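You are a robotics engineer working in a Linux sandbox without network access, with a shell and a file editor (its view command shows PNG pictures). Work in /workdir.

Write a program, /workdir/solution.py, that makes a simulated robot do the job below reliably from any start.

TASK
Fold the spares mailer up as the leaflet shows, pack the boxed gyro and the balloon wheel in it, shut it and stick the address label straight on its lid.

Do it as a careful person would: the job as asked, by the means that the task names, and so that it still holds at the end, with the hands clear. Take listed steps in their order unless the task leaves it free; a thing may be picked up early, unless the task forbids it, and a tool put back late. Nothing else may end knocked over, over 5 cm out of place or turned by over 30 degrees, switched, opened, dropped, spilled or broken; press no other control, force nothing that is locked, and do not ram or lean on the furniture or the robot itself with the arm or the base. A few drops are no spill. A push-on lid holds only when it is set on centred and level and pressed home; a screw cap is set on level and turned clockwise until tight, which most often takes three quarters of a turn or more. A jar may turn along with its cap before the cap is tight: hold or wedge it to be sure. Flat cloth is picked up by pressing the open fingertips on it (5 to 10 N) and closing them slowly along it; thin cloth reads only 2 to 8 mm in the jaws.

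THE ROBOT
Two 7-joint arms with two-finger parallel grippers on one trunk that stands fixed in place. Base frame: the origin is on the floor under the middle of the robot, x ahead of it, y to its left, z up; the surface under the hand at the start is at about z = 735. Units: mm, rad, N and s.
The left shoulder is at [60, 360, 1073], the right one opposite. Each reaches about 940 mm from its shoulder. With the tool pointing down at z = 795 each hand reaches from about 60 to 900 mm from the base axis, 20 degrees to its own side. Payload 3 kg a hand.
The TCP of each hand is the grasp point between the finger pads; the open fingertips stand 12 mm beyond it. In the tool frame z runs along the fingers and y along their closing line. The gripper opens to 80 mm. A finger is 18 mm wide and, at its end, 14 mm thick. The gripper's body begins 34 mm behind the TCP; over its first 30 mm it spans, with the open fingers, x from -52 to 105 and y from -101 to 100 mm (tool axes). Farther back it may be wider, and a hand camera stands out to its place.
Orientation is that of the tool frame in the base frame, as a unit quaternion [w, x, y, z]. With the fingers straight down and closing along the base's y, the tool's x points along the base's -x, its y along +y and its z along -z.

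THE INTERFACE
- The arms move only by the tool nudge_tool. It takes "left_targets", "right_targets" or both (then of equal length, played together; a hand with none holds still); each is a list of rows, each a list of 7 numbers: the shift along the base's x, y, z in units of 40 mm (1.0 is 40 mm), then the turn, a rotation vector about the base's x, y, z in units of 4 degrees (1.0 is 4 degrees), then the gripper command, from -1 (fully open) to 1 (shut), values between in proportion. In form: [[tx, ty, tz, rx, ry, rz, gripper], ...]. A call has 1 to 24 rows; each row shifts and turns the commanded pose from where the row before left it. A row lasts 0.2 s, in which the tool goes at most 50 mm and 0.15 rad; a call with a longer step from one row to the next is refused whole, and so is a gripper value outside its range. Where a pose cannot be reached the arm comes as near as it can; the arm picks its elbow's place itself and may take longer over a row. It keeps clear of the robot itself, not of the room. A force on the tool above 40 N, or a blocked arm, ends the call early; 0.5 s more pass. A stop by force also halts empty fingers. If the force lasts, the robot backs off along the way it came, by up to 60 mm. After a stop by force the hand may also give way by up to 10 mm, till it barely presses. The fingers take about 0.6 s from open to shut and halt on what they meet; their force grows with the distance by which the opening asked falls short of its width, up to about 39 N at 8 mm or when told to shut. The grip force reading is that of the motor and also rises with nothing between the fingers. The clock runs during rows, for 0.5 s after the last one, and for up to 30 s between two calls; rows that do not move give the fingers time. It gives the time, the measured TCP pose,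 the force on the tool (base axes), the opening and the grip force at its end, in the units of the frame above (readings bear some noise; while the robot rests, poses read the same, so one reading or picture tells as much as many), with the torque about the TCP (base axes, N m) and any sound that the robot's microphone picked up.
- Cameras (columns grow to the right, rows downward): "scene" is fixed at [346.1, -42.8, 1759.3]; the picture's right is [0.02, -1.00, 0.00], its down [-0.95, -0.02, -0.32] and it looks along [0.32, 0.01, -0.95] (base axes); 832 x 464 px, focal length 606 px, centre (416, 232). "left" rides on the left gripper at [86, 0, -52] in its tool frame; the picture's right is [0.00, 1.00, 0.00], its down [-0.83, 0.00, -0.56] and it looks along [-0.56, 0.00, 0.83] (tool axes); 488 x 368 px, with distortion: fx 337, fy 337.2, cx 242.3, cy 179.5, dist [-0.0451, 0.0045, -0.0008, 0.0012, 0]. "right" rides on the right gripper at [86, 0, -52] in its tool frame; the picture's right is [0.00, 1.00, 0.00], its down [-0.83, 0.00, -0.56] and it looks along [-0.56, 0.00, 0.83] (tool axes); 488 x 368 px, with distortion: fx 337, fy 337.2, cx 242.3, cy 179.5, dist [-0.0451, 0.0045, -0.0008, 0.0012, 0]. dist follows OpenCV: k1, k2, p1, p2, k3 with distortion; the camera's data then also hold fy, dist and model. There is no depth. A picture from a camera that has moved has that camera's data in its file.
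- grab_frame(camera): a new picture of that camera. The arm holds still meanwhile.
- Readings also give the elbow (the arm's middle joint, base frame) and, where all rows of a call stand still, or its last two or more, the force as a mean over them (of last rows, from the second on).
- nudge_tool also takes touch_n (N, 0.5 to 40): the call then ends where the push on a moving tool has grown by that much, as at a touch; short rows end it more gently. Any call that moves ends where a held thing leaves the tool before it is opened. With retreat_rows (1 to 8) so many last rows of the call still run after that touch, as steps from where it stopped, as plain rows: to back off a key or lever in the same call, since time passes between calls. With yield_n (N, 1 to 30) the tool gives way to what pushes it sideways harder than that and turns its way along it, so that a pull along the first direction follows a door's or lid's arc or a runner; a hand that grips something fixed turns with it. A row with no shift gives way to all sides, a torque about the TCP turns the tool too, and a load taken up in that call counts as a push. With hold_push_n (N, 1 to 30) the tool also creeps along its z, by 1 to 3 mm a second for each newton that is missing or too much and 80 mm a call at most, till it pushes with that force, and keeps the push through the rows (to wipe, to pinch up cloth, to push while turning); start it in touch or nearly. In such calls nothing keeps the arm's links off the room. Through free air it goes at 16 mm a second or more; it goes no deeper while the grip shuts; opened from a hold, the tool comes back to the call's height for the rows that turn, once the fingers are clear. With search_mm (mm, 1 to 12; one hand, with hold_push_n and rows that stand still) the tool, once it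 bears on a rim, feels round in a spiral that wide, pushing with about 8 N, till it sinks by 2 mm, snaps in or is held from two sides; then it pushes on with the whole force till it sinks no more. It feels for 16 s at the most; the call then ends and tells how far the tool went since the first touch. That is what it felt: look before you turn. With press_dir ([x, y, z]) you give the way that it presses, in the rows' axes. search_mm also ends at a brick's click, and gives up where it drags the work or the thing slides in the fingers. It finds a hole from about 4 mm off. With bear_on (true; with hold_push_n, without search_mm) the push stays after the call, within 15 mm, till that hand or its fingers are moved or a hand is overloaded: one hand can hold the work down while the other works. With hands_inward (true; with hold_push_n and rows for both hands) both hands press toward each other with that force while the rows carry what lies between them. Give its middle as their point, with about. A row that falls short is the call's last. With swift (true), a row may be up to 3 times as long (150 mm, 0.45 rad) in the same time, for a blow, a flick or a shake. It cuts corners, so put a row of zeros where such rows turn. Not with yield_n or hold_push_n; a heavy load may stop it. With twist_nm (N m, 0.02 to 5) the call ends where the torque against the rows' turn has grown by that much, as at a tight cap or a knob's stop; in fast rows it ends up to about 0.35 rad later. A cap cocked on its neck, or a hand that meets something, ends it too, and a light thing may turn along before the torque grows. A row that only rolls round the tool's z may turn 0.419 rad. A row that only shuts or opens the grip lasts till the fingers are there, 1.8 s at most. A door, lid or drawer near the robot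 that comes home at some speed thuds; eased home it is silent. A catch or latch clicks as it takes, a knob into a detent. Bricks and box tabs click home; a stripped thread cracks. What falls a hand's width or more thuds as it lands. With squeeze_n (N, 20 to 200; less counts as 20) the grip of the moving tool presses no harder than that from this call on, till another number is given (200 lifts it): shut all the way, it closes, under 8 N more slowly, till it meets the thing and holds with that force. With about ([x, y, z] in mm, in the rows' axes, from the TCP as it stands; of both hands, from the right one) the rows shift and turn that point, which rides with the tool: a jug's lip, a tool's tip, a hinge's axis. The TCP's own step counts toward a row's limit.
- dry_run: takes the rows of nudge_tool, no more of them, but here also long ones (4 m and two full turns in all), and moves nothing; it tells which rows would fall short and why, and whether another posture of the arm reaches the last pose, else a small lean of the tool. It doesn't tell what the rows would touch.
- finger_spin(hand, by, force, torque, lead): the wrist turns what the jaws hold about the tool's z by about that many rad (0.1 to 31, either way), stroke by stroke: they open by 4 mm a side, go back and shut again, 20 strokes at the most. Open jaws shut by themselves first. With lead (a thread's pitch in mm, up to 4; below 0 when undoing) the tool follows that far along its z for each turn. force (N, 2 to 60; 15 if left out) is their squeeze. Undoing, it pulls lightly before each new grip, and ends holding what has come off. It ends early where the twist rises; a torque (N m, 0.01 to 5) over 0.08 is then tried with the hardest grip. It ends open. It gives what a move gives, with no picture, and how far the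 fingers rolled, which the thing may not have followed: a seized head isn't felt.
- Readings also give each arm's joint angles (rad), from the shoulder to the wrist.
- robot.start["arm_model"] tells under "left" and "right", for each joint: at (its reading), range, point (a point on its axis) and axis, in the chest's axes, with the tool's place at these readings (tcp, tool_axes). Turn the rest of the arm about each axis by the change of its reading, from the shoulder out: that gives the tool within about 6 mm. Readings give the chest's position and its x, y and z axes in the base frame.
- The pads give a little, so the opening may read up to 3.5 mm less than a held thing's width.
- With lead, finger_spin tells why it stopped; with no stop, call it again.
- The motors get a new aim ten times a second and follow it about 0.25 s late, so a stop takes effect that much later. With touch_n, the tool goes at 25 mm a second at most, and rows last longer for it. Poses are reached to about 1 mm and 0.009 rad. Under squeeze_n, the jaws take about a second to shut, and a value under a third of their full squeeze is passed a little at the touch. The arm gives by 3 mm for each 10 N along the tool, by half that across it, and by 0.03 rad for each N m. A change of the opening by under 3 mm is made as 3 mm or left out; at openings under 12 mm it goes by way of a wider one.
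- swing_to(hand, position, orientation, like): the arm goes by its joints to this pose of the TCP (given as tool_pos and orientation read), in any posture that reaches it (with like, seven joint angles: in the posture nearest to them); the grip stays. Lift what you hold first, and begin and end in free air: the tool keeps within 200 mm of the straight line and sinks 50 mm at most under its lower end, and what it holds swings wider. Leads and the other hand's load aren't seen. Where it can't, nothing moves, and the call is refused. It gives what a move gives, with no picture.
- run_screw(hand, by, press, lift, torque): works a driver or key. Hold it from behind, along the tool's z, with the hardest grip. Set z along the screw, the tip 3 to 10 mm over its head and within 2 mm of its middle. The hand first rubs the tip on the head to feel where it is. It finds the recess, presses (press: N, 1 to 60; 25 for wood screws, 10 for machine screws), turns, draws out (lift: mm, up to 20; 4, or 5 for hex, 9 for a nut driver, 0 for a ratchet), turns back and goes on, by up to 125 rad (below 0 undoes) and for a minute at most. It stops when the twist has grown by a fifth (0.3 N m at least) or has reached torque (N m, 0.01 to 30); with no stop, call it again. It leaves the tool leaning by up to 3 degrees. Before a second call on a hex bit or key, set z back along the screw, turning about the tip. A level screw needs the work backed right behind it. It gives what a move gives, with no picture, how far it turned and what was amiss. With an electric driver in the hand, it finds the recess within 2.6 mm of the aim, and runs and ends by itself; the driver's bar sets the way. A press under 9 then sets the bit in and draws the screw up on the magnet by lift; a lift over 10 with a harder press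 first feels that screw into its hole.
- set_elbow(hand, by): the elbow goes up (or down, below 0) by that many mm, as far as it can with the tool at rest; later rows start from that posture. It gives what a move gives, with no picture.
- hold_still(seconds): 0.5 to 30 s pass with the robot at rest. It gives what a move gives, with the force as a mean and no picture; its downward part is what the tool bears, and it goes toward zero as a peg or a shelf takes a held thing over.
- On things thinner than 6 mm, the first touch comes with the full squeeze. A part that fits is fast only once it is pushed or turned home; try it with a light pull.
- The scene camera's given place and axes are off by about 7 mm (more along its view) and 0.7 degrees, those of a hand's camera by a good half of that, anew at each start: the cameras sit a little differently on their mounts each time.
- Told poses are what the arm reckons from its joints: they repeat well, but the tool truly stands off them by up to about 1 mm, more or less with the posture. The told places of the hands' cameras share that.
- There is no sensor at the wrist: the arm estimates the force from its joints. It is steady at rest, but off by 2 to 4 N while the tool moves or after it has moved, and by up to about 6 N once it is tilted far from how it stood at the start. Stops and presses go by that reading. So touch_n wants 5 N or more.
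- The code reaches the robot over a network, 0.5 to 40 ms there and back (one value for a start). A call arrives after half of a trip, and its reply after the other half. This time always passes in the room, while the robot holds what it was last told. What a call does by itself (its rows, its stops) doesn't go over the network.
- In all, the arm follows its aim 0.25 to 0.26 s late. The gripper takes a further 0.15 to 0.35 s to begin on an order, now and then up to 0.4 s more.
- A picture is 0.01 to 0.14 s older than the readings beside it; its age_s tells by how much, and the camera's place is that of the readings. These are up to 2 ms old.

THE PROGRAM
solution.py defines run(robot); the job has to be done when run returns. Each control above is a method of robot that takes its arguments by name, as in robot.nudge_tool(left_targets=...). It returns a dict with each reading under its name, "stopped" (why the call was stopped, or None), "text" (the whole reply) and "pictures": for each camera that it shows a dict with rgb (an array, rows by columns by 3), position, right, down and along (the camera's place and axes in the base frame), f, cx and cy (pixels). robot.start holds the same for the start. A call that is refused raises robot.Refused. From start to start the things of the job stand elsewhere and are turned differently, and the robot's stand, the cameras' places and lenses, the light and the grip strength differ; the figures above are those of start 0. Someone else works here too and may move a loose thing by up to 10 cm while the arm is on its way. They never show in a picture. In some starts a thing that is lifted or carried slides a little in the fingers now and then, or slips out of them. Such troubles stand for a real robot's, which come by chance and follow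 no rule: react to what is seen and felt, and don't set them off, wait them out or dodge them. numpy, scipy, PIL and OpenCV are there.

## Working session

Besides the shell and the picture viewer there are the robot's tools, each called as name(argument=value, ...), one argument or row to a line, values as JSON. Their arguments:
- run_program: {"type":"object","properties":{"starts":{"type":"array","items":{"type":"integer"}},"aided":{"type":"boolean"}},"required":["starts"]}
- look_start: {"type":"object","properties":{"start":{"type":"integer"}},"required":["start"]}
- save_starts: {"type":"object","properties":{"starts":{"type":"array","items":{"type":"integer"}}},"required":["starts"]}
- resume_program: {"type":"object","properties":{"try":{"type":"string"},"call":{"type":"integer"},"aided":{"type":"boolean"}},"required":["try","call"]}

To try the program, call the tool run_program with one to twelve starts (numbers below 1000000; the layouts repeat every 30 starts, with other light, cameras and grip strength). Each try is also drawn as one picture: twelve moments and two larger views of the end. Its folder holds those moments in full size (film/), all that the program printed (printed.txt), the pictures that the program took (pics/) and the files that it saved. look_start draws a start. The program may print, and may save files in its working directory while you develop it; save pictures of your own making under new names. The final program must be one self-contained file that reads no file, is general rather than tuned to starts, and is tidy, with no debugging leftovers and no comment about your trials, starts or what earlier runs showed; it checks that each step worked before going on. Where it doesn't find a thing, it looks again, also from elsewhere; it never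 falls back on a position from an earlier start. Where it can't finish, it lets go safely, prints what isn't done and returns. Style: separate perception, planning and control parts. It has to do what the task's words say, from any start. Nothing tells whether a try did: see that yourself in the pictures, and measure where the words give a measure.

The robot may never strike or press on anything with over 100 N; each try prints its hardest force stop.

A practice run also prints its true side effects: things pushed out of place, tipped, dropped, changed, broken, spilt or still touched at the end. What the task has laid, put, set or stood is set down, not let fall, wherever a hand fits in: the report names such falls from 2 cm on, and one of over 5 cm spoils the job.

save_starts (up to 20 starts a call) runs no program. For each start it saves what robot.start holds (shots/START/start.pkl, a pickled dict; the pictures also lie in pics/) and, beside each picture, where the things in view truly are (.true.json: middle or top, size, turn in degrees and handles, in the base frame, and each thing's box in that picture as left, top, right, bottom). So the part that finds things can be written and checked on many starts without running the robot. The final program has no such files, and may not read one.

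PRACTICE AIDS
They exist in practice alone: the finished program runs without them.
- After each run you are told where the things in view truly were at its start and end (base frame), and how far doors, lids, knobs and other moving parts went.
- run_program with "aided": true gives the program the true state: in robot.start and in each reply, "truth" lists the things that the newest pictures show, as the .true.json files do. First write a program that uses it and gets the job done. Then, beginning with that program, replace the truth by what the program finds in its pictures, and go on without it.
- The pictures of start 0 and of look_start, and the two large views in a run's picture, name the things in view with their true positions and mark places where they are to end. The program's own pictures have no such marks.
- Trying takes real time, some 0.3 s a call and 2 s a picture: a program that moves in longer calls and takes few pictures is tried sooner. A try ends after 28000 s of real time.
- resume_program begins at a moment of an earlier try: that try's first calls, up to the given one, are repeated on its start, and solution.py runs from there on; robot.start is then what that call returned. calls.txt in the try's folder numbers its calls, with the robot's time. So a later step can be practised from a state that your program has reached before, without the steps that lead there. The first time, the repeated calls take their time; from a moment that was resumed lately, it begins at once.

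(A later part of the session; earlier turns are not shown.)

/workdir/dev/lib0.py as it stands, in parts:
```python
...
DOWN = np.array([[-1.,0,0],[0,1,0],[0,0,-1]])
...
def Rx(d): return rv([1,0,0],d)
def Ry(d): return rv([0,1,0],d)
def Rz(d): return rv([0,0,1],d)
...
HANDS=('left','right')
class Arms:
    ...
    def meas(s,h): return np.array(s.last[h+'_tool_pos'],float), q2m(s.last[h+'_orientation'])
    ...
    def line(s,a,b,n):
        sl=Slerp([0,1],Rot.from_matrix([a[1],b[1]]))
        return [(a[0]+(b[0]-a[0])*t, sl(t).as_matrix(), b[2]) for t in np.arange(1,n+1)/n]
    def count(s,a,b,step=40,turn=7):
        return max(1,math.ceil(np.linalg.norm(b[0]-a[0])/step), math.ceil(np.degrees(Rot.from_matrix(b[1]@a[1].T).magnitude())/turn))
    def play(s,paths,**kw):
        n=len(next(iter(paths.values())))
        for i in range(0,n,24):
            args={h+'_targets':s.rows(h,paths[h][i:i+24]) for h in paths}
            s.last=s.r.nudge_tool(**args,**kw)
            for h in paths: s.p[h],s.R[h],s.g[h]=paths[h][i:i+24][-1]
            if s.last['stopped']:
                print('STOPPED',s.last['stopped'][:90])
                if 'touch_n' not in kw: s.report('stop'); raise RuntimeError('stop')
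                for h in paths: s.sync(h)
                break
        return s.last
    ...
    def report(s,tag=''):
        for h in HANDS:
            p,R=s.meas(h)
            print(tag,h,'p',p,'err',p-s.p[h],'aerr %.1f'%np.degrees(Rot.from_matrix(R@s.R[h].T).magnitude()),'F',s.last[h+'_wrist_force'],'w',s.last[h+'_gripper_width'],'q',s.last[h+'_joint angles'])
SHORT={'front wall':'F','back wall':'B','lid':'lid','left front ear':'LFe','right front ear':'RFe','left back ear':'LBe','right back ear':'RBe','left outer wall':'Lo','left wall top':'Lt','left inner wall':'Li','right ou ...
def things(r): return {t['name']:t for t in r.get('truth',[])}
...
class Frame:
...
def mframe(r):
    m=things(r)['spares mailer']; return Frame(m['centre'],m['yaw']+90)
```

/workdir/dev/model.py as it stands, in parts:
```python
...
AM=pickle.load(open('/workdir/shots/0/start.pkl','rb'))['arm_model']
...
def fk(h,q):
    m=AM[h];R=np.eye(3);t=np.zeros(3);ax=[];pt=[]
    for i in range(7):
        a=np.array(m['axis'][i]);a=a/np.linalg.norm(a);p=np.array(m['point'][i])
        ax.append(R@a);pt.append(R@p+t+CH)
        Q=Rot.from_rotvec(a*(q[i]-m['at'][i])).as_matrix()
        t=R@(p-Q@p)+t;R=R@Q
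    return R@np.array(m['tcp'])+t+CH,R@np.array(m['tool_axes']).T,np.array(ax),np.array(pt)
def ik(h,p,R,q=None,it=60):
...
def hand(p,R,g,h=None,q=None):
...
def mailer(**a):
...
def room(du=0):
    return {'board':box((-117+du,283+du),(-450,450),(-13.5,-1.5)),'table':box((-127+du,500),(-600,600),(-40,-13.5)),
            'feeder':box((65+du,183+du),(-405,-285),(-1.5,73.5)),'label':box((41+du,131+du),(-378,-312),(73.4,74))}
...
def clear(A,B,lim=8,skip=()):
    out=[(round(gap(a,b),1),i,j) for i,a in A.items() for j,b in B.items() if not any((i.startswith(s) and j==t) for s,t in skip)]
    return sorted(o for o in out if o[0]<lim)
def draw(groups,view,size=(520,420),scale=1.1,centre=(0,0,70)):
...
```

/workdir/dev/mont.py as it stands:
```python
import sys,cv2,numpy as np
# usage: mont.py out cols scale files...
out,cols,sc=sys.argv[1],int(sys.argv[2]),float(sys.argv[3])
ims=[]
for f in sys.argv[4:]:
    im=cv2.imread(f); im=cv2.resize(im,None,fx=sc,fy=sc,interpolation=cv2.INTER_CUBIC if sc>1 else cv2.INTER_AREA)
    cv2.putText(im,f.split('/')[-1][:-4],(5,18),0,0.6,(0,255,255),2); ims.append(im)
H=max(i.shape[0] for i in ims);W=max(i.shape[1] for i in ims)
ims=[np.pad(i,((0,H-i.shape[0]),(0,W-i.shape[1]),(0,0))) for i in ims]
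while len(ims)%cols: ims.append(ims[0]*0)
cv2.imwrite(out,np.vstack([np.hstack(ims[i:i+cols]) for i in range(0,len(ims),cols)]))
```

```bash
cd /workdir; cat > dev/lib1.py <<'E'
SIDE={'left':1,'right':-1}
OTHER={'left':'right','right':'left'}
def sind(a): return math.sin(math.radians(a))
def cosd(a): return math.cos(math.radians(a))
def pose(M,h,at,psi=0,back=0,out=0,g=0,pt=(0,0,12)):
    """at: (u, v toward own side, z) of the tool point pt=(toward camera, toward own side at psi 0, along)"""
    s=SIDE[h]; R=M.R@Rx(-s*out)@Ry(back)@Rz(-s*psi)@DOWN
    return (M.P(at[0],s*at[1],at[2])-R@np.array([pt[0],s*pt[1],pt[2]],float),R,g)
def fs(A): return ' '.join('%s F%s e%s'%(h[0],np.round(A.last[h+'_wrist_force']).astype(int).tolist(),np.round(A.meas(h)[0]-A.p[h]).astype(int).tolist()) for h in HANDS)
def st(A,tag):
    T=things(A.last); m=T.get('spares mailer')
    s=' '.join('%s=%.0f'%(SHORT.get(n[14:],n[14:]),t['now']) for n,t in sorted(T.items()) if 'now' in t and abs(t['now'])>1.5)
    print('%s t%.0f'%(tag,A.last['clock']),('%s y%g t%g'%([int(x) for x in m['centre']],m['yaw']+90,m['tilt'])) if m else None,'|',s,'|',fs(A),A.last.get('sound') or '')
def hold(A,s): A.last=A.r.hold_still(seconds=s)
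def via(A,h,*poses,step=45,turn=8,**kw):
    cur=(A.p[h],A.R[h]); path=[]
    for p in poses:
        path+=A.line(cur,p,A.count(cur,p,step,turn)); cur=p
    return A.play({h:path},**kw)
def both(A,L,R,step=45,turn=8,**kw):
    out={h:[] for h in HANDS}; cur={h:(A.p[h],A.R[h]) for h in HANDS}
    for l,r in zip(L,R):
        T={'left':l,'right':r}; n=max(A.count(cur[h],T[h],step,turn) for h in HANDS)
        for h in HANDS: out[h]+=A.line(cur[h],T[h],n); cur[h]=T[h]
    return A.play(out,**kw)
def duo(A,paths,**kw): return both(A,paths['left'],paths['right'],**kw)
def p0(A,M,push=35):
    P=lambda u,z:{h:pose(M,h,(u,190,z),psi=-90) for h in HANDS}
    seq=lambda *a:{h:[p[h] for p in a] for h in HANDS}
    duo(A,seq(P(74,120),P(74,15)))
    duo(A,seq(P(74,-0.4),P(65.6-push,-0.4)),step=6); st(A,'pushed')
    duo(A,seq(P(70-push,0),P(70-push,100)))
def p1(A,M,back,front,top=100):
    duo(A,{back:[pose(M,back,(104,60,150),90,0,0,80),pose(M,back,(110,0,60),180,20,0,80,(7,0,12)),pose(M,back,(110,0,6),180,20,0,80,(7,0,12))],
           front:[pose(M,front,(-120,100,120),0,-10,0,80),pose(M,front,(-135,0,60),0,-24,0,80),pose(M,front,(-119,0,0),0,-24,0,80,(-9,0,-18))]})
    via(A,back,pose(M,back,(110,0,-6),180,20,0,80,(7,0,12)),step=2); st(A,'hold')
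    def at(a):
        if a<66: return pose(M,front,(56.5-170.5*cosd(a),0,170.5*sind(a)),0,-24,0,80,(-9,0,-10))
        return pose(M,front,(56.5-148*cosd(a)-1.5,0,148*sind(a)),0,-24,0,80,(-9,0,12))
    via(A,front,*[at(a) for a in (0,2,4,7,10,14,20)],step=8); st(A,'lift20')
    via(A,front,*[at(a) for a in range(30,91,10)]); st(A,'lift90')
    via(A,front,*[at(a) for a in (95,top)]); st(A,'top'); hold(A,5); st(A,'dwell')
    via(A,front,*[at(a) for a in (90,80,70,60,50,45)]); st(A,'back')
E
cat dev/lib0.py dev/lib1.py > solution.py; cat >> solution.py <<'E'
def run(robot):
    A=Arms(robot); M=mframe(robot.start)
    p0(A,M); M=mframe(A.last)
    back='left' if M.c[1]>0 else 'right'; front=OTHER[back]
    p1(A,M,back,front)
    robot.grab_frame(camera='scene')
    A.report()
E
```

```text
(no output)
```

run_program(
  starts=[0],
  aided=true,
)

```text
start 0: the program ran to its end; ended at 31 s after 12 calls; force stops 0; side effects: pc box back is still touched; picture: runs/024_start0/film.png
truly, at the start (base frame, mm): spares mailer middle [619.0, -6.0, 748.0], turned -90.0 degrees; boxed gyro middle [763.0, 316.0, 755.0], turned 56.0 degrees; spares mailer inside top [623.0, -6.0, 750.0], turned -90.0 degrees; balloon wheel middle [590.0, 272.0, 755.0], turned -167.0 degrees; address label middle [707.0, -350.0, 822.0], turned -90.0 degrees; spares mailer right front ear middle [535.0, -126.0, 748.0], turned to -0.0 degrees (shut 90.0, open 0.0); spares mailer right wall top middle [620.0, -166.0, 748.0], turned to -0.0 degrees (shut 90.0, open 0.0); spares mailer right outer wall middle [620.0, -134.0, 748.0], turned to 0.0 degrees (shut 90.0, open 0.0); spares mailer right inner wall middle [620.0, -198.0, 748.0], turned to -0.0 degrees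 (shut 90.0, open 0.0); spares mailer right back ear middle [704.0, -125.0, 748.0], turned to 0.0 degrees (shut 90.0, open 0.0); spares mailer front wall middle [533.0, -7.0, 748.0], turned to 0.0 degrees (shut 90.0, open 0.0); spares mailer back wall middle [704.0, -5.0, 748.0], turned to -0.0 degrees (shut 90.0, open 0.0); spares mailer left inner wall middle [617.0, 186.0, 748.0], turned to -0.0 degrees (shut 90.0, open 0.0); black project board middle [702.0, -5.0, 741.0], turned -90.0 degrees; spares mailer left front ear middle [533.0, 113.0, 748.0], turned to -0.0 degrees (shut 90.0, open 0.0); spares mailer left wall top middle [617.0, 154.0, 748.0], turned to -0.0 degrees (shut 90.0, open 0.0)
truly, at the end (base frame, mm): spares mailer middle [588.0, -5.0, 768.0], turned -90.0 degrees; boxed gyro middle [763.0, 316.0, 755.0], turned 56.0 degrees; spares mailer inside top [593.0, -5.0, 768.0], turned -90.0 degrees; balloon wheel middle [590.0, 272.0, 755.0], turned -167.0 degrees; address label middle [707.0, -350.0, 822.0], turned -90.0 degrees; black project board middle [702.0, -5.0, 741.0], turned -90.0 degrees; spares mailer back wall middle [671.0, -5.0, 749.0], turned to 19.3 degrees (shut 90.0, open 0.0); spares mailer lid middle [754.0, -5.0, 749.0], turned to 0.8 degrees (shut 90.0, open 0.0); spares mailer front wall middle [508.0, -5.0, 797.0], turned to 1.0 degrees (shut 90.0, open 0.0); spares mailer left back ear middle [669.0, 114.0, 749.0], turned to 0.1 degrees (shut 90.0, open 0.0); spares mailer right back ear middle [669.0, -125.0, 749.0], turned to 0.1 degrees (shut 90.0, open 0.0); spares mailer left lid wing middle [755.0, 103.0, 749.0], turned to 0.3 degrees (shut 90.0, open 0.0); spares mailer right lid wing middle [755.0, -114.0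, 749.0], turned to 0.4 degrees (shut 90.0, open 0.0); spares mailer tuck flap middle [835.0, -5.0, 750.0], turned to 0.0 degrees (shut 90.0, open 0.0); spares mailer right front ear middle [509.0, -125.0, 797.0], turned to 0.1 degrees (shut 90.0, open 0.0); spares mailer left front ear middle [509.0, 115.0, 797.0], turned to 0.1 degrees (shut 90.0, open 0.0)
truly, parts that move: spares mailer right front ear turns from 90 (shut) to 0 (open) degrees: -0 at the start, -0 to 0.1 on the way, 0.1 at the end; spares mailer right wall top turns from 90 (shut) to 0 (open) degrees: -0 at the start, -0 to -0 on the way, -0 at the end; spares mailer right outer wall turns from 90 (shut) to 0 (open) degrees: 0 at the start, 0 to 0 on the way, -0 at the end; spares mailer right inner wall turns from 90 (shut) to 0 (open) degrees: -0 at the start, -0 to -0 on the way, 0 at the end; spares mailer right back ear turns from 90 (shut) to 0 (open) degrees: 0 at the start, 0 to 0.1 on the way, 0.1 at the end; spares mailer front wall turns from 90 (shut) to 0 (open) degrees: 0 at the start, 0 to 5.2 on the way, 1 at the end; spares mailer back wall turns from 90 (shut) to 0 (open) degrees: -0 at the start, -0.8 to 50.4 on the way, 19.3 at the end; spares mailer left inner wall turns from 90 (shut) to 0 (open) degrees: -0 at the start, -0 to -0 on the way, 0 at the end
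pushed t6 [583, -6, 749] y0 t0 |  | l F[1, -1, 1] e[0, 0, 0] r F[-2, 0, 1] e[-1, 0, 0] 
hold t18 [583, -6, 748] y0 t0 |  | l F[0, 0, 2] e[-1, 1, 1] r F[-5, -3, 16] e[0, 1, 8] 
lift20 t21 [587, -5, 771] y0 t16 | B=9 F=2 lid=7 | l F[-5, 1, 2] e[-3, 1, 1] r F[0, -1, 15] e[1, 2, 8] 
lift90 t23 [616, -6, 808] y0 t61 | B=50 F=5 lid=10 | l F[-2, -1, 1] e[-63, 1, -14] r F[3, 0, 13] e[3, 1, 8] 
top t24 [615, -5, 808] y0 t61 | B=50 F=5 lid=10 | l F[-2, 0, 1] e[-89, 1, -12] r F[3, 0, 14] e[3, 2, 8] 
dwell t29 [615, -5, 808] y0 t61 | B=50 F=5 lid=10 | l F[-2, 0, 1] e[-89, 1, -12] r F[2, 0, 14] e[2, 2, 8] 
back t31 [588, -5, 768] y0 t20 | B=19 | l F[0, -1, 2] e[-88, 1, -12] r F[2, 0, 14] e[2, 2, 8] 
 left p [426.5  -5.4 844.4] err [-88.3   0.6 -11.9] aerr 0.2 F [0.0, -0.6, 1.9] w 79.6 q [0.895, 0.295, -0.148, 2.407, -1.077, 0.274, 1.785]
 right p [692.2  -4.4 764.3] err [1.7 1.6 8.1] aerr 0.6 F [1.8, 0.4, 14.1] w 79.9 q [0.19, 1.339, 0.634, 0.808, -0.469, 1.422, -2.525]
```

```bash
cd /workdir; ls runs/024_start0/film runs/024_start0/pics; cat runs/024_start0/calls.txt; python3 dev/mont.py tmp/a.png 2 0.8 runs/024_start0/film/0[579]* runs/024_start0/film/11*
```

```text
runs/024_start0/film:
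00_0s.png
01_6s.png
02_6s.png
03_13s.png
04_18s.png
05_18s.png
06_24s.png
07_24s.png
08_29s.png
09_31s.png
10_31s.png
11_31s.png

runs/024_start0/pics:
000_left.json
000_left.png
000_right.json
000_right.png
000_scene.json
000_scene.png
017_scene.json
017_scene.png
1 3.7 s nudge_tool
2 6.4 s nudge_tool
3 7.8 s nudge_tool
4 13.1 s nudge_tool
5 16.7 s nudge_tool
6 18.4 s nudge_tool
7 21.4 s nudge_tool
8 22.9 s nudge_tool
9 23.6 s nudge_tool
10 29.1 s hold_still
11 30.9 s nudge_tool
12 30.9 s grab_frame
```

View /workdir/tmp/a.png

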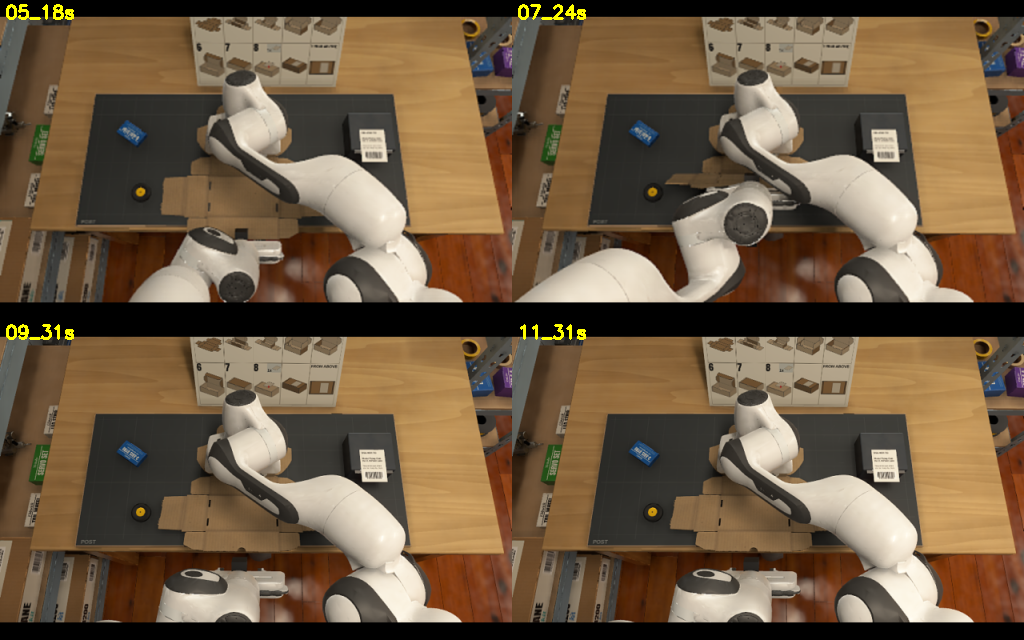

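```bash
cd /workdir; python3 - <<'E'
s=open('dev/lib0.py').read()
s=s.replace("""            if s.last['stopped']:""","""            if any(np.linalg.norm(s.meas(h)[0]-s.p[h])>16 for h in paths) and not s.last['stopped']:
                print('SHORT',s.last['text'][:420],[k for k in s.last if not k.startswith(('left','right'))]); s.report('short'); raise RuntimeError('short')
            if s.last['stopped']:""")
open('dev/lib0.py','w').write(s)
s=open('dev/lib1.py').read()
i=s.index('def p1')
s=s[:i]+'''def p1(A,M,back,front,top=95):
    B=lambda z:pose(M,back,(101,60,z),180,20,10,0,(7,-10,12))
    duo(A,{back:[pose(M,back,(90,150,120),60,0,0,0),B(60),B(6)],
           front:[pose(M,front,(-120,120,120),0,-10,0,0),pose(M,front,(-135,75,60),0,-24,0,0),pose(M,front,(-119,75,0),0,-24,0,0,(-9,0,-18))]})
    via(A,back,B(-6),step=2); st(A,'hold')
    def at(a):
        out=np.clip((a-20)/2,0,20)
        if a<66: return pose(M,front,(56.5-170.5*cosd(a),75,170.5*sind(a)),0,-24,out,0,(-9,0,-10))
        return pose(M,front,(56.5-148*cosd(a)-1.5,75,148*sind(a)),0,-24,out,0,(-9,0,12))
    via(A,front,*[at(a) for a in (0,2,4,7,10,14,20)],step=8); st(A,'lift20')
    via(A,front,*[at(a) for a in range(30,81,10)]); st(A,'lift80')
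    via(A,front,*[at(a) for a in (90,top)]); st(A,'top'); hold(A,5); st(A,'dwell')
    via(A,front,*[at(a) for a in (90,80,70,60,50,45)]); st(A,'back')
'''
open('dev/lib1.py','w').write(s)
E
cat dev/lib0.py dev/lib1.py > solution.py; cat >> solution.py <<'E'
def run(robot):
    A=Arms(robot); M=mframe(robot.start)
    back='left' if M.c[1]>0 else 'right'; front=OTHER[back]
    p1(A,M,back,front)
    robot.grab_frame(camera='scene')
    A.report()
E
```

```text
(no output)
```

resume_program(
  try="runs/024_start0",
  call=3,
  aided=true,
)

```text
start 0: the program ran to its end; ended at 32 s after 9 calls; force stops 0; side effects: pc box back is still touched; picture: runs/025_start0/film.png
truly, at the start (base frame, mm): spares mailer middle [619.0, -6.0, 748.0], turned -90.0 degrees; boxed gyro middle [763.0, 316.0, 755.0], turned 56.0 degrees; spares mailer inside top [623.0, -6.0, 750.0], turned -90.0 degrees; balloon wheel middle [590.0, 272.0, 755.0], turned -167.0 degrees; address label middle [707.0, -350.0, 822.0], turned -90.0 degrees; spares mailer right front ear middle [535.0, -126.0, 748.0], turned to -0.0 degrees (shut 90.0, open 0.0); spares mailer right wall top middle [620.0, -166.0, 748.0], turned to -0.0 degrees (shut 90.0, open 0.0); spares mailer right outer wall middle [620.0, -134.0, 748.0], turned to 0.0 degrees (shut 90.0, open 0.0); spares mailer right inner wall middle [620.0, -198.0, 748.0], turned to -0.0 degrees (shut 90.0, open 0.0); spares mailer right back ear middle [704.0, -125.0, 748.0], turned to 0.0 degrees (shut 90.0, open 0.0); spares mailer front wall middle [533.0, -7.0, 748.0], turned to 0.0 degrees (shut 90.0, open 0.0); spares mailer back wall middle [704.0, -5.0, 748.0], turned to -0.0 degrees (shut 90.0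, open 0.0); spares mailer left inner wall middle [617.0, 186.0, 748.0], turned to -0.0 degrees (shut 90.0, open 0.0); black project board middle [702.0, -5.0, 741.0], turned -90.0 degrees; spares mailer left front ear middle [533.0, 113.0, 748.0], turned to -0.0 degrees (shut 90.0, open 0.0); spares mailer left wall top middle [617.0, 154.0, 748.0], turned to -0.0 degrees (shut 90.0, open 0.0)
truly, at the end (base frame, mm): spares mailer middle [609.0, -2.0, 789.0], turned -94.0 degrees; boxed gyro middle [763.0, 316.0, 755.0], turned 56.0 degrees; spares mailer inside top [613.0, -2.0, 788.0], turned -94.0 degrees; balloon wheel middle [590.0, 272.0, 755.0], turned -167.0 degrees; address label middle [707.0, -350.0, 822.0], turned -90.0 degrees; spares mailer back wall middle [678.0, -6.0, 749.0], turned to 45.2 degrees (shut 90.0, open 0.0); black project board middle [702.0, -5.0, 741.0], turned -90.0 degrees; spares mailer right back ear middle [669.0, -125.0, 749.0], turned to 0.2 degrees (shut 90.0, open 0.0); spares mailer left front ear middle [558.0, 121.0, 850.0], turned to 0.2 degrees (shut 90.0, open 0.0); spares mailer front wall middle [550.0, 2.0, 851.0], turned to 1.4 degrees (shut 90.0, open 0.0); spares mailer lid middle [761.0, -11.0, 749.0], turned to 1.0 degrees (shut 90.0, open 0.0); spares mailer right lid wing middle [756.0, -119.0, 749.0], turned to 0.4 degrees (shut 90.0, open 0.0); spares mailer right outer wall middle [601.0, -129.0, 789.0], turned to 0.1 degrees (shut 90.0, open 0.0); spares mailer right wall top middle [599.0, -161.0, 789.0], turned to -0.0 degrees (shut 90.0, open 0.0); spares mailer left outer wall middle [617.0, 126.0, 789.0], turned to 0.0 degrees (shut 90.0, open 0.0); spares mailer left wall top middle [619.0, 158.0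, 789.0], turned to -0.0 degrees (shut 90.0, open 0.0)
truly, parts that move: spares mailer right front ear turns from 90 (shut) to 0 (open) degrees: -0 at the start, -0 to -0 on the way, -0 at the end; spares mailer right wall top turns from 90 (shut) to 0 (open) degrees: -0 at the start, -0 to -0 on the way, -0 at the end; spares mailer right outer wall turns from 90 (shut) to 0 (open) degrees: 0 at the start, -0.1 to 0.2 on the way, 0.1 at the end; spares mailer right inner wall turns from 90 (shut) to 0 (open) degrees: -0 at the start, -0 to -0 on the way, 0 at the end; spares mailer right back ear turns from 90 (shut) to 0 (open) degrees: 0 at the start, 0 to 0.2 on the way, 0.2 at the end; spares mailer front wall turns from 90 (shut) to 0 (open) degrees: 0 at the start, -0.8 to 4.4 on the way, 1.4 at the end; spares mailer back wall turns from 90 (shut) to 0 (open) degrees: -0 at the start, -0 to 88.3 on the way, 45.2 at the end; spares mailer left inner wall turns from 90 (shut) to 0 (open) degrees: -0 at the start, -0 to -0 on the way, 0 at the end
hold t19 [587, -6, 749] y0 t0 |  | l F[1, 1, 2] e[-1, 0, 1] r F[-7, -1, 16] e[0, 0, 7] 
lift20 t22 [591, -4, 764] y-2 t14 | B=12 F=4 lid=2 | l F[-2, 0, 1] e[-1, 1, 0] r F[-2, 0, 15] e[1, 1, 7] 
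lift80 t23 [633, -3, 804] y-3 t74 | B=72 F=4 | l F[-1, -1, 1] e[-2, 0, 1] r F[1, 1, 14] e[3, 1, 7] 
top t24 [647, -4, 805] y-3 t88 | B=88 F=4 | l F[-1, 0, 1] e[-1, 1, 1] r F[1, 1, 13] e[2, 1, 7] 
dwell t30 [647, -4, 805] y-3 t88 | B=88 F=4 | l F[-1, 1, 1] e[-1, 1, 1] r F[1, 1, 13] e[2, 0, 7] 
back t32 [609, -2, 789] y-4 t46 | B=45 | l F[1, 0, 1] e[-1, 0, 1] r F[0, 1, 14] e[2, 0, 7] 
 left p [514.2  66.3 857.9] err [-0.6  0.1  1.3] aerr 0.1 F [0.8, 0.3, 1.4] w 0.0 q [0.84, 0.349, -0.387, 2.459, -0.756, -0.157, 1.325]
 right p [683.6 -58.2 764.8] err [2.1 0.3 7.1] aerr 0.4 F [0.4, 0.9, 13.7] w 0.0 q [-0.103, 1.197, 0.738, 1.239, -0.447, 1.18, -2.608]
```

```bash
cd /workdir; cat >> dev/lib1.py <<'E'
def tipdown(A,M,back,front):
    T=lambda u,z:pose(M,front,(u,40,z),0,-5,0,0)
    duo(A,{back:[pose(M,back,(110,70,40),180,15,10,0),pose(M,back,(150,120,200),180,0,0,0),pose(M,back,(215,150,215),180,0,0,80)],
           front:[pose(M,front,(-100,75,90),0,-15,10,0),T(-115,175),T(-40,175)]})
    via(A,front,*[T(56.5-150*cosd(a),150*sind(a)+4) for a in (60,50,40,30,20,10,3)],step=20); st(A,'down')
    via(A,front,pose(M,front,(-80,20,50),0,-10,0,80))
def overfold(A,M,back,front,uh=-35,top=140):
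    Hd=lambda z:pose(M,front,(uh,0,z),0,-20,0,80,(7,0,12))
    def B(u,z,lean,psi=180,v=99): return pose(M,back,(u,v,z),psi,lean,10,80,(-9,46,12))
    duo(A,{front:[Hd(20),Hd(6)],back:[B(235,170,0,200,110),B(235,70,0,200,110)]})
    via(A,front,Hd(-9),step=2); st(A,'hold')
    def at(a,r=46): return B(56.5+r*cosd(a)+1.5*sind(a),r*sind(a)-1.5*cosd(a),25)
    via(A,back,B(200,35,5,190),B(150,35,18),step=25); st(A,'b150')
    via(A,back,B(100,42,25),at(80),at(90),step=20); st(A,'b90')
    via(A,back,at(100),at(110),at(120),step=6); st(A,'b120')
    via(A,back,at(130),at(top),step=4); st(A,'top'); hold(A,6); st(A,'dwell')
    A.r.grab_frame(camera='scene')
    via(A,back,at(125),at(110),at(90),B(110,50,20),B(160,80,10),step=20); st(A,'free')
E
cat dev/lib0.py dev/lib1.py > solution.py; cat >> solution.py <<'E'
def run(robot):
    A=Arms(robot); M=Frame((584,-6),-3)
    back='right'; front='left'
    robot.grab_frame(camera='scene')
    tipdown(A,M,back,front); M=mframe(A.last); st(A,'flat')
    overfold(A,M,back,front)
E
```

```text
(no output)
```

resume_program(
  try="runs/025_start0",
  call=11,
  aided=true,
)

```text
start 0: the program crashed; ended at 45 s after 7 calls; force stops 1, the hardest at 40 N; side effects: pc box is still touched; picture: runs/026_start0/film.png
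truly, at the start (base frame, mm): spares mailer middle [619.0, -6.0, 748.0], turned -90.0 degrees; boxed gyro middle [763.0, 316.0, 755.0], turned 56.0 degrees; spares mailer inside top [623.0, -6.0, 750.0], turned -90.0 degrees; balloon wheel middle [590.0, 272.0, 755.0], turned -167.0 degrees; address label middle [707.0, -350.0, 822.0], turned -90.0 degrees; spares mailer right front ear middle [535.0, -126.0, 748.0], turned to -0.0 degrees (shut 90.0, open 0.0); spares mailer right wall top middle [620.0, -166.0, 748.0], turned to -0.0 degrees (shut 90.0, open 0.0); spares mailer right outer wall middle [620.0, -134.0, 748.0], turned to 0.0 degrees (shut 90.0, open 0.0); spares mailer right inner wall middle [620.0, -198.0, 748.0], turned to -0.0 degrees (shut 90.0, open 0.0); spares mailer right back ear middle [704.0, -125.0, 748.0], turned to 0.0 degrees (shut 90.0, open 0.0); spares mailer front wall middle [533.0, -7.0, 748.0], turned to 0.0 degrees (shut 90.0, open 0.0); spares mailer back wall middle [704.0, -5.0, 748.0], turned to -0.0 degrees (shut 90.0, open 0.0); spares mailer left inner wall middle [617.0, 186.0, 748.0], turned to -0.0 degrees (shut 90.0, open 0.0); black project board middle [702.0, -5.0, 741.0], turned -90.0 degrees; spares mailer left front ear middle [533.0, 113.0, 748.0], turned to -0.0 degrees (shut 90.0, open 0.0); spares mailer left wall top middle [617.0, 154.0, 748.0], turned to -0.0 degrees (shut 90.0, open 0.0)
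truly, at the end (base frame, mm): spares mailer middle [580.0, 0.0, 748.0], turned -92.0 degrees; boxed gyro middle [763.0, 316.0, 755.0], turned 56.0 degrees; spares mailer inside top [584.0, 0.0, 750.0], turned -92.0 degrees; balloon wheel middle [590.0, 272.0, 755.0], turned -167.0 degrees; address label middle [707.0, -350.0, 822.0], turned -90.0 degrees; spares mailer front wall middle [495.0, 2.0, 749.0], turned to 1.1 degrees (shut 90.0, open 0.0); spares mailer back wall middle [658.0, -2.0, 769.0], turned to 43.6 degrees (shut 90.0, open 0.0); spares mailer right lid wing middle [716.0, -112.0, 827.0], turned to 0.4 degrees (shut 90.0, open 0.0); spares mailer right outer wall middle [577.0, -127.0, 749.0], turned to 0.1 degrees (shut 90.0, open 0.0); spares mailer right front ear middle [493.0, -117.0, 749.0], turned to 0.0 degrees (shut 90.0, open 0.0); spares mailer left outer wall middle [584.0, 127.0, 749.0], turned to 0.1 degrees (shut 90.0, open 0.0); spares mailer left front ear middle [500.0, 122.0, 749.0], turned to 0.2 degrees (shut 90.0, open 0.0); black project board middle [702.0, -5.0, 741.0], turned -90.0 degrees; spares mailer right back ear middle [653.0, -122.0, 768.0], turned to 0.2 degrees (shut 90.0, open 0.0); spares mailer right wall top middle [576.0, -160.0, 749.0], turned to -0.0 degrees (shut 90.0, open 0.0); spares mailer left back ear middle [660.0, 118.0, 768.0], turned to 0.1 degrees (shut 90.0, open 0.0)
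truly, parts that move: spares mailer right front ear turns from 90 (shut) to 0 (open) degrees: -0 at the start, -0 to -0 on the way, 0 at the end; spares mailer right wall top turns from 90 (shut) to 0 (open) degrees: -0 at the start, -0 to -0 on the way, -0 at the end; spares mailer right outer wall turns from 90 (shut) to 0 (open) degrees: 0 at the start, -0.1 to 0.2 on the way, 0.1 at the end; spares mailer right inner wall turns from 90 (shut) to 0 (open) degrees: -0 at the start, -0 to -0 on the way, 0 at the end; spares mailer right back ear turns from 90 (shut) to 0 (open) degrees: 0 at the start, 0 to 0.2 on the way, 0.2 at the end; spares mailer front wall turns from 90 (shut) to 0 (open) degrees: 0 at the start, -0.8 to 4.4 on the way, 1.1 at the end; spares mailer back wall turns from 90 (shut) to 0 (open) degrees: -0 at the start, -0 to 88.3 on the way, 43.6 at the end; spares mailer left inner wall turns from 90 (shut) to 0 (open) degrees: -0 at the start, -0 to -0 on the way, 0 at the end
down t38 [590, -5, 748] y-4 t0 | B=43 | l F[0, 0, 2] e[0, 0, 0] r F[0, -1, 1] e[-3, -1, -8] 
flat t40 [590, -5, 748] y-4 t0 | B=43 | l F[0, 0, 1] e[-1, 0, 0] r F[0, -1, 0] e[-3, -1, -8] 
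hold t44 [581, 0, 748] y-3 t0 | B=42 | l F[-2, 7, 25] e[0, 0, 11] r F[0, -1, 1] e[-3, 0, -7] 
STOPPED stopped in row 4 (left hand): the force on the tool passed its limit at 40 N (the readings
stop left p [558.1  -3.4 764.6] err [ 0.5 -0.7 11.4] aerr 0.2 F [-0.6, -0.1, 1.9] w 79.6 q [0.565, 0.679, 0.009, 2.026, -0.948, 0.211, 1.414]
stop right p [ 806.2 -167.7  788.8] err [64.5 -5.9  4.8] aerr 19.1 F [-1.0, 0.5, 0.1] w 79.6 q [-0.185, 1.26, 0.724, 1.025, -0.571, 1.073, -2.897]
Traceback (most recent call last):
  File "solution.py", line 138, in run
    overfold(A,M,back,front)
    ~~~~~~~~^^^^^^^^^^^^^^^^
  File "solution.py", line 127, in overfold
    via(A,back,B(200,35,5,190),B(150,35,18),step=25); st(A,'b150')
    ~~~^^^^^^^^^^^^^^^^^^^^^^^^^^^^^^^^^^^^^^^^^^^^^
  File "solution.py", line 88, in via
    return A.play({h:path},**kw)
           ~~~~~~^^^^^^^^^^^^^^^
  File "solution.py", line 43, in play
    if 'touch_n' not in kw: s.report('stop'); raise RuntimeError('stop')
                                              ^^^^^^^^^^^^^^^^^^^^^^^^^^
RuntimeError: stop
```

```bash
cd /workdir; ls runs/026_start0/film; cat runs/026_start0/calls.txt; python3 dev/mont.py tmp/a.png 2 1.0 runs/026_start0/film/0[89]* runs/026_start0/film/1[01]*
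```

```text
00_0s.png
01_6s.png
02_13s.png
03_13s.png
04_19s.png
05_24s.png
06_30s.png
07_32s.png
08_39s.png
09_39s.png
10_44s.png
11_45s.png
1 3.7 s nudge_tool
2 6.4 s nudge_tool
3 7.8 s nudge_tool
4 13.1 s nudge_tool
5 16.9 s nudge_tool
6 18.6 s nudge_tool
7 21.6 s nudge_tool
8 23.3 s nudge_tool
9 24.2 s nudge_tool
10 29.8 s hold_still
11 31.5 s nudge_tool
12 31.6 s grab_frame
13 34.5 s nudge_tool
14 38.5 s nudge_tool
15 39.8 s nudge_tool
16 41.6 s nudge_tool
17 43.7 s nudge_tool
18 45.0 s nudge_tool
```

View /workdir/tmp/a.png

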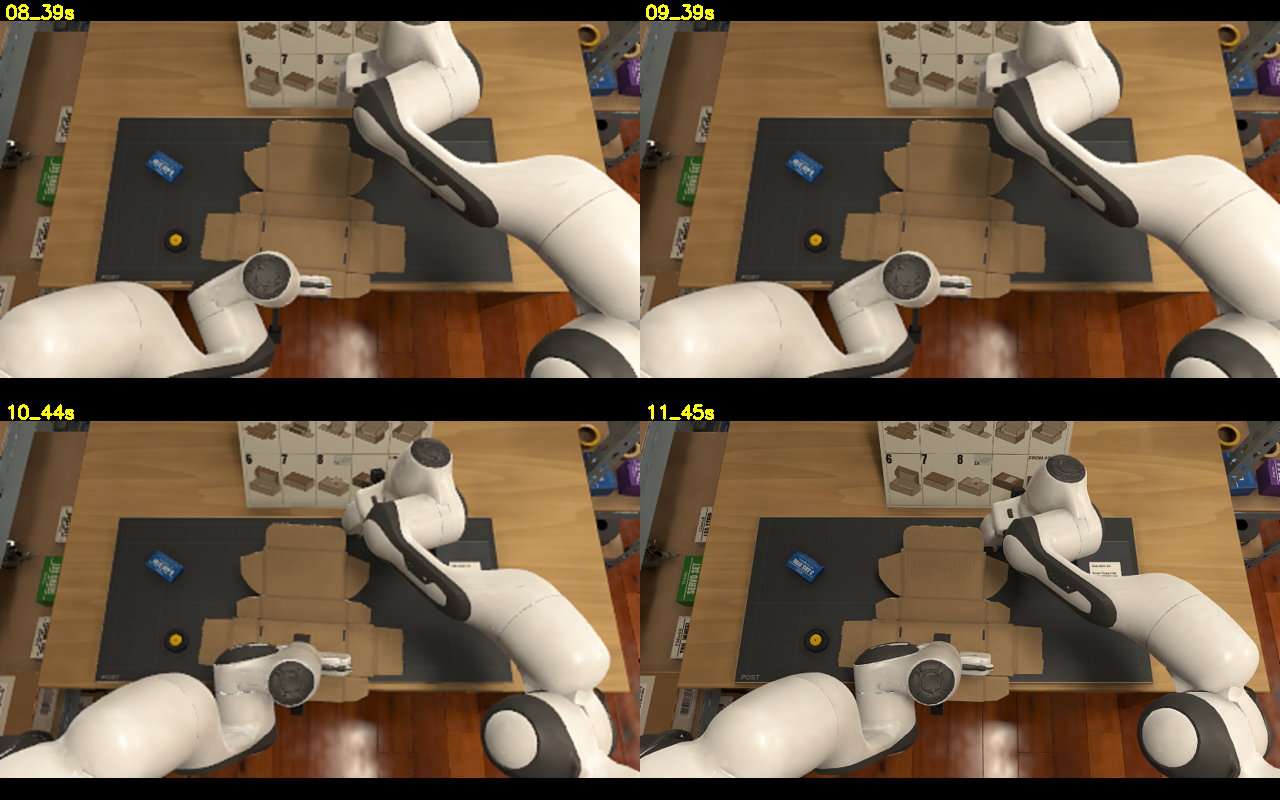

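```bash
cd /workdir/dev; cat > chk.py <<'E'
from model import *
exec(open('/workdir/dev/lib0.py').read()); exec(open('/workdir/dev/lib1.py').read())
M0=Frame((0,0),0); M0.c[:]=0
def hp(h,P,c=None):
    if c is None: return hand(*P)
    C=np.array([c[0],c[1],748.5]); q=None
    q0=np.array(AM[h]['at']); R0=fk(h,q0)[1]
    q=None
    for t in np.linspace(0.1,1,10):
        rot=Rot.from_matrix(P[1]@DOWN.T).as_rotvec()
        if rot[2]*SIDE[h]>2.2: rot=rot*(1-2*np.pi/np.linalg.norm(rot))
        q,e,m=ik(h,P[0]+C,Rot.from_rotvec(rot*t).as_matrix()@DOWN,q,it=25)
    print('ik err %.0f margin %.2f q%d'%(e,m.min(),m.argmin()+1))
    return {k:v-C for k,v in hand(P[0]+C,P[1],P[2],h,q).items()}
def show(scenes,views=((0,35),(90,5)),out='../tmp/b.png',**kw):
    rows=[np.hstack([draw(g,v,**kw) for v in views]) for g in scenes]
    cv2.imwrite(out,np.vstack(rows)[...,::-1])
CARD=(210,170,120);LC=(200,200,255);RC=(255,200,200)
E
python3 - <<'E'
from chk import *
def B(u,z,lean,psi=180,v=99): return pose(M0,'right',(u,v,z),psi,lean,10,80,(-9,46,12))
m,_=mailer(B=43)
S=[]
for P in (B(235,170,0,200,110),B(235,70,0,200,110),B(217,52,2.5,195,105),B(200,35,5,190)):
    H=hp('right',P,(590,-5)); print(P[0],clear(H,m,15)); S.append([(m,CARD),(H,RC)])
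show(S[1:2]+S[3:],views=((0,89),(90,0)),centre=(120,-50,100),scale=0.9)
E
```

```text
ik err 1 margin 0.35 q7
[ 259.2 -151.6  174.8] []
ik err 1 margin 0.33 q7
[ 259.2 -151.6   74.8] [(-8.7, 'body', 'tuck')]
ik err 0 margin 0.40 q7
[ 238.1 -148.4   55.6] [(-16.0, 'body', 'tuck'), (13.0, 'body', 'lid')]
ik err 0 margin 0.48 q7
[ 217.8 -143.9   37.7] [(-21.5, 'body', 'tuck'), (2.0, 'cable', 'tuck'), (2.7, 'body', 'lid'), (9.3, 'body', 'Rw'), (9.6, 'block', 'Rw')]
```

View /workdir/tmp/b.png

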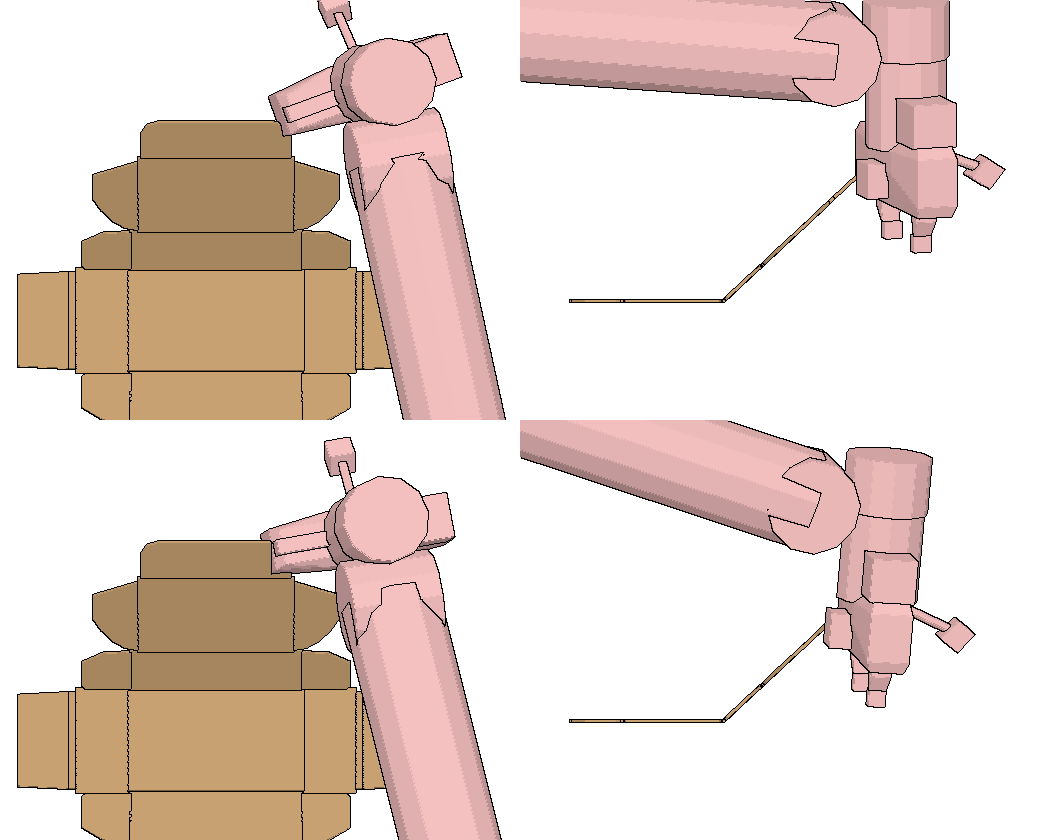

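```bash
cd /workdir/dev; python3 - <<'E'
s=open('lib1.py').read()
s=s.replace("def p1(A,M,back,front,top=95):","def p1(A,M,back,front,top=103):").replace("(101,60,z),180,20,10,0","(101,60,z),180,25,10,0")
s=s.replace("back:[B(235,170,0,200,110),B(235,70,0,200,110)]","back:[B(228,170,0,160,105),B(228,40,0,160,105)]").replace("B(200,35,5,190),B(150,35,18)","B(195,35,5,170),B(150,35,18)")
s=s.replace("pose(M,back,(215,150,215),180,0,0,80)","pose(M,back,(205,160,205),165,0,0,80)").replace("Hd(-9)","Hd(-7)")
s+='''def base_hold(A,M,h,v0=125):
    Hd=lambda z:pose(M,h,(3,v0,z),0,0,0,80)
    via(A,h,Hd(40),Hd(5)); via(A,h,Hd(-7),step=2.5); st(A,'hold')
def f_at(M,h,a,lean=-24,c=25):
    if a<90+lean: return pose(M,h,(-56.5-57.5*cosd(a),c,57.5*sind(a)),0,lean,0,80,(-9,0,12-np.interp(a,(20,60),(22,12))))
    return pose(M,h,(-56.5-46*cosd(a)-1.5*sind(a),c,46*sind(a)-1.5*cosd(a)),0,lean,0,80,(-9,0,12))
def fold_f(A,M,h,top=140):
    via(A,h,pose(M,h,(-140,25,40),0,-24,0,80),pose(M,h,(-119,25,0),0,-24,0,80,(-9,0,-18)))
    via(A,h,*[f_at(M,h,a) for a in (0,5,10,20,30,45,60,75,90)],step=8); st(A,'f90')
    via(A,h,*[f_at(M,h,a) for a in (110,130,top)],step=6); st(A,'ftop'); hold(A,6); st(A,'dwell')
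    via(A,h,*[f_at(M,h,a) for a in (120,100,80)],pose(M,h,(-95,40,45),0,-20,0,80),step=20); st(A,'ffree')
def fe_at(M,h,e,r=40):
    return pose(M,h,(-60+r*sind(e)-1.5*cosd(e),95+r*cosd(e)+1.5*sind(e),30),0,-10,0,80,(np.interp(e,(80,100),(-9,9)),-53,12))
def be_at(M,h,e,r=42):
    return pose(M,h,(60-r*sind(e)+1.5*cosd(e),95+r*cosd(e)+1.5*sind(e),44-e/12),0,np.interp(e,(30,100),(-30,-20)),0,80,(np.interp(e,(80,100),(9,-9)),-53,2))
def shift(P,M,h,d): return (P[0]+M.R@np.array([d[0],SIDE[h]*d[1],d[2]]),P[1],P[2])
def ears(A,M,h,top=130):
    via(A,h,shift(fe_at(M,h,0),M,h,(-20,0,10)),*[fe_at(M,h,e) for e in range(0,top+1,13)],step=30); st(A,'fe'); hold(A,2)
    via(A,h,*[fe_at(M,h,e) for e in (110,90,70)],shift(fe_at(M,h,70),M,h,(10,52,0)),step=30); st(A,'fe free')
    b=be_at(M,h,0)
    via(A,h,shift(b,M,h,(-30,26,0)),shift(b,M,h,(5,26,0)),shift(b,M,h,(5,0,0)),step=30); st(A,'be in')
    via(A,h,*[be_at(M,h,e) for e in range(0,top+1,13)],step=30); st(A,'be'); hold(A,2)
    via(A,h,*[be_at(M,h,e) for e in (110,90,70)],shift(be_at(M,h,70),M,h,(-10,40,0)),step=30); st(A,'be free')
'''
open('lib1.py','w').write(s)
E
python3 - <<'E'
from chk import *
def B(u,z,lean,psi=180,v=99): return pose(M0,'right',(u,v,z),psi,lean,10,80,(-9,46,12))
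m,_=mailer(B=48)
for P in (B(228,170,0,160,105),B(228,100,0,160,105),B(228,40,0,160,105),B(195,35,5,170)):
    H=hp('right',P,(590,-5)); print(clear(H,{**m,**room(35)},12))
S=[]
Hd=hp('right',pose(M0,'right',(3,125,1.5),0,0,0,80))
for tag,P,cfg in [('f140',f_at(M0,'left',140),dict(F=140)),('f90',f_at(M0,'left',90),dict(F=90)),('f30',f_at(M0,'left',30),dict(F=30))]+[('fe%d'%e,fe_at(M0,'left',e),dict(F=84,LFe=e)) for e in (0,65,130)]+[('be%d'%e,be_at(M0,'left',e),dict(F=84,LFe=72,LBe=e)) for e in (0,26,65,100,130)]:
    m,_=mailer(B=84,lid=-10,**cfg); H=hp('left',P,(531,-120)); print(tag,clear(H,m,8),'| arms',clear(H,Hd,24)[:2])
    if tag in('be0','be130'): S.append([(m,CARD),(H,LC),(Hd,RC)])
print(clear(Hd,m,10))
show(S,views=((0,89),(-90,0)),centre=(0,50,80),scale=1.0)
E
```

```text
ik err 0 margin 0.84 q2
[]
ik err 0 margin 0.74 q2
[]
ik err 0 margin 0.63 q2
[]
ik err 0 margin 0.66 q2
[(-2.2, 'body', 'tuck'), (1.1, 'block', 'Rw'), (11.1, 'cable', 'tuck')]
ik err 0 margin 0.45 q7
f140 [(-0.0, 'tip+', 'F'), (-0.0, 'tip-', 'F')] | arms [(6.3, 'body', 'body'), (12.5, 'tip-', 'body')]
ik err 0 margin 0.37 q7
f90 [(-0.0, 'tip+', 'F'), (-0.0, 'tip-', 'F'), (7.5, 'fin+', 'F'), (7.5, 'fin-', 'F')] | arms []
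ik err 0 margin 0.20 q7
f30 [(-1.2, 'fin+', 'F'), (-1.2, 'fin-', 'F'), (-0.6, 'tip+', 'F'), (-0.6, 'tip-', 'F')] | arms []
ik err 0 margin 0.58 q4
fe0 [(0.3, 'tip-', 'LFe'), (1.5, 'fin-', 'LFe')] | arms []
ik err 0 margin 0.71 q4
fe65 [(-3.4, 'fin-', 'LFe'), (-0.7, 'tip-', 'LFe')] | arms []
ik err 0 margin 0.84 q4
fe130 [(-3.6, 'fin-', 'LFe'), (-1.9, 'tip-', 'LFe')] | arms []
ik err 0 margin 0.35 q7
be0 [(-3.0, 'tip-', 'LBe'), (2.3, 'body', 'Lw'), (3.5, 'fin-', 'LBe'), (4.8, 'fin-', 'Lw'), (7.2, 'body', 'lid')] | arms []
ik err 0 margin 0.21 q7
be26 [(-4.5, 'tip-', 'LBe'), (1.0, 'fin-', 'LBe')] | arms []
ik err 0 margin 0.50 q7
be65 [(-3.2, 'fin-', 'LBe'), (-2.8, 'tip-', 'LBe')] | arms []
ik err 0 margin 0.72 q6
be100 [(-3.3, 'fin-', 'LBe'), (-1.7, 'tip-', 'LBe')] | arms []
ik err 0 margin 0.75 q6
be130 [(-3.7, 'tip-', 'LBe'), (-0.7, 'fin-', 'LBe')] | arms []
[(-0.0, 'tip+', 'base'), (-0.0, 'tip-', 'Ri'), (2.0, 'tip-', 'Rt'), (6.1, 'block', 'RBe'), (8.8, 'block', 'Rw'), (9.0, 'tip-', 'Ro')]
```

```bash
cd /workdir; python3 - <<'E'
s=open('dev/lib1.py').read()
s=s.replace("Hd=lambda z:pose(M,h,(3,v0,z),0,0,0,80)","Hd=lambda z:pose(M,h,(3,v0,z),-12,0,0,80)")
s=s.replace("def f_at(M,h,a,lean=-24,c=25):","def f_at(M,h,a,lean=-24,c=55):").replace("0,lean,0,80,(-9","0,lean,0,40,(-9").replace("(-140,25,40),0,-24,0,80),pose(M,h,(-119,25,0),0,-24,0,80","(-140,55,40),0,-24,0,40),pose(M,h,(-119,55,0),0,-24,0,40").replace("(-95,40,45)","(-95,70,45)")
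s+='''def swap1(A,M,back,front):
    duo(A,{back:[pose(M,back,(175,160,260),180,0,0,80),pose(M,back,(100,170,250),90,0,0,80),pose(M,back,(-5,150,220),-12,0,0,80),pose(M,back,(0,130,120),-12,0,0,80)],
           front:[pose(M,front,(-45,10,30),0,-20,0,80),pose(M,front,(-100,40,50),0,-24,0,40),pose(M,front,(-140,55,50),0,-24,0,40),pose(M,front,(-140,55,40),0,-24,0,40)]})
'''
open('dev/lib1.py','w').write(s)
E
cat dev/lib0.py dev/lib1.py > solution.py; cat >> solution.py <<'E'
def run(robot):
    A=Arms(robot); M=mframe(robot.start)
    back='right'; front='left'
    try:
        p1(A,M,back,front)
        tipdown(A,M,back,front); robot.grab_frame(camera='scene'); hold(A,0.5); M=mframe(A.last); st(A,'flat')
        overfold(A,M,back,front); M=mframe(A.last)
        swap1(A,M,back,front); st(A,'swap')
        base_hold(A,M,back); fold_f(A,M,front); M=mframe(A.last); robot.grab_frame(camera='scene')
        ears(A,M,front)
    except RuntimeError as e: st(A,'ERR')
E
```

```text
(no output)
```

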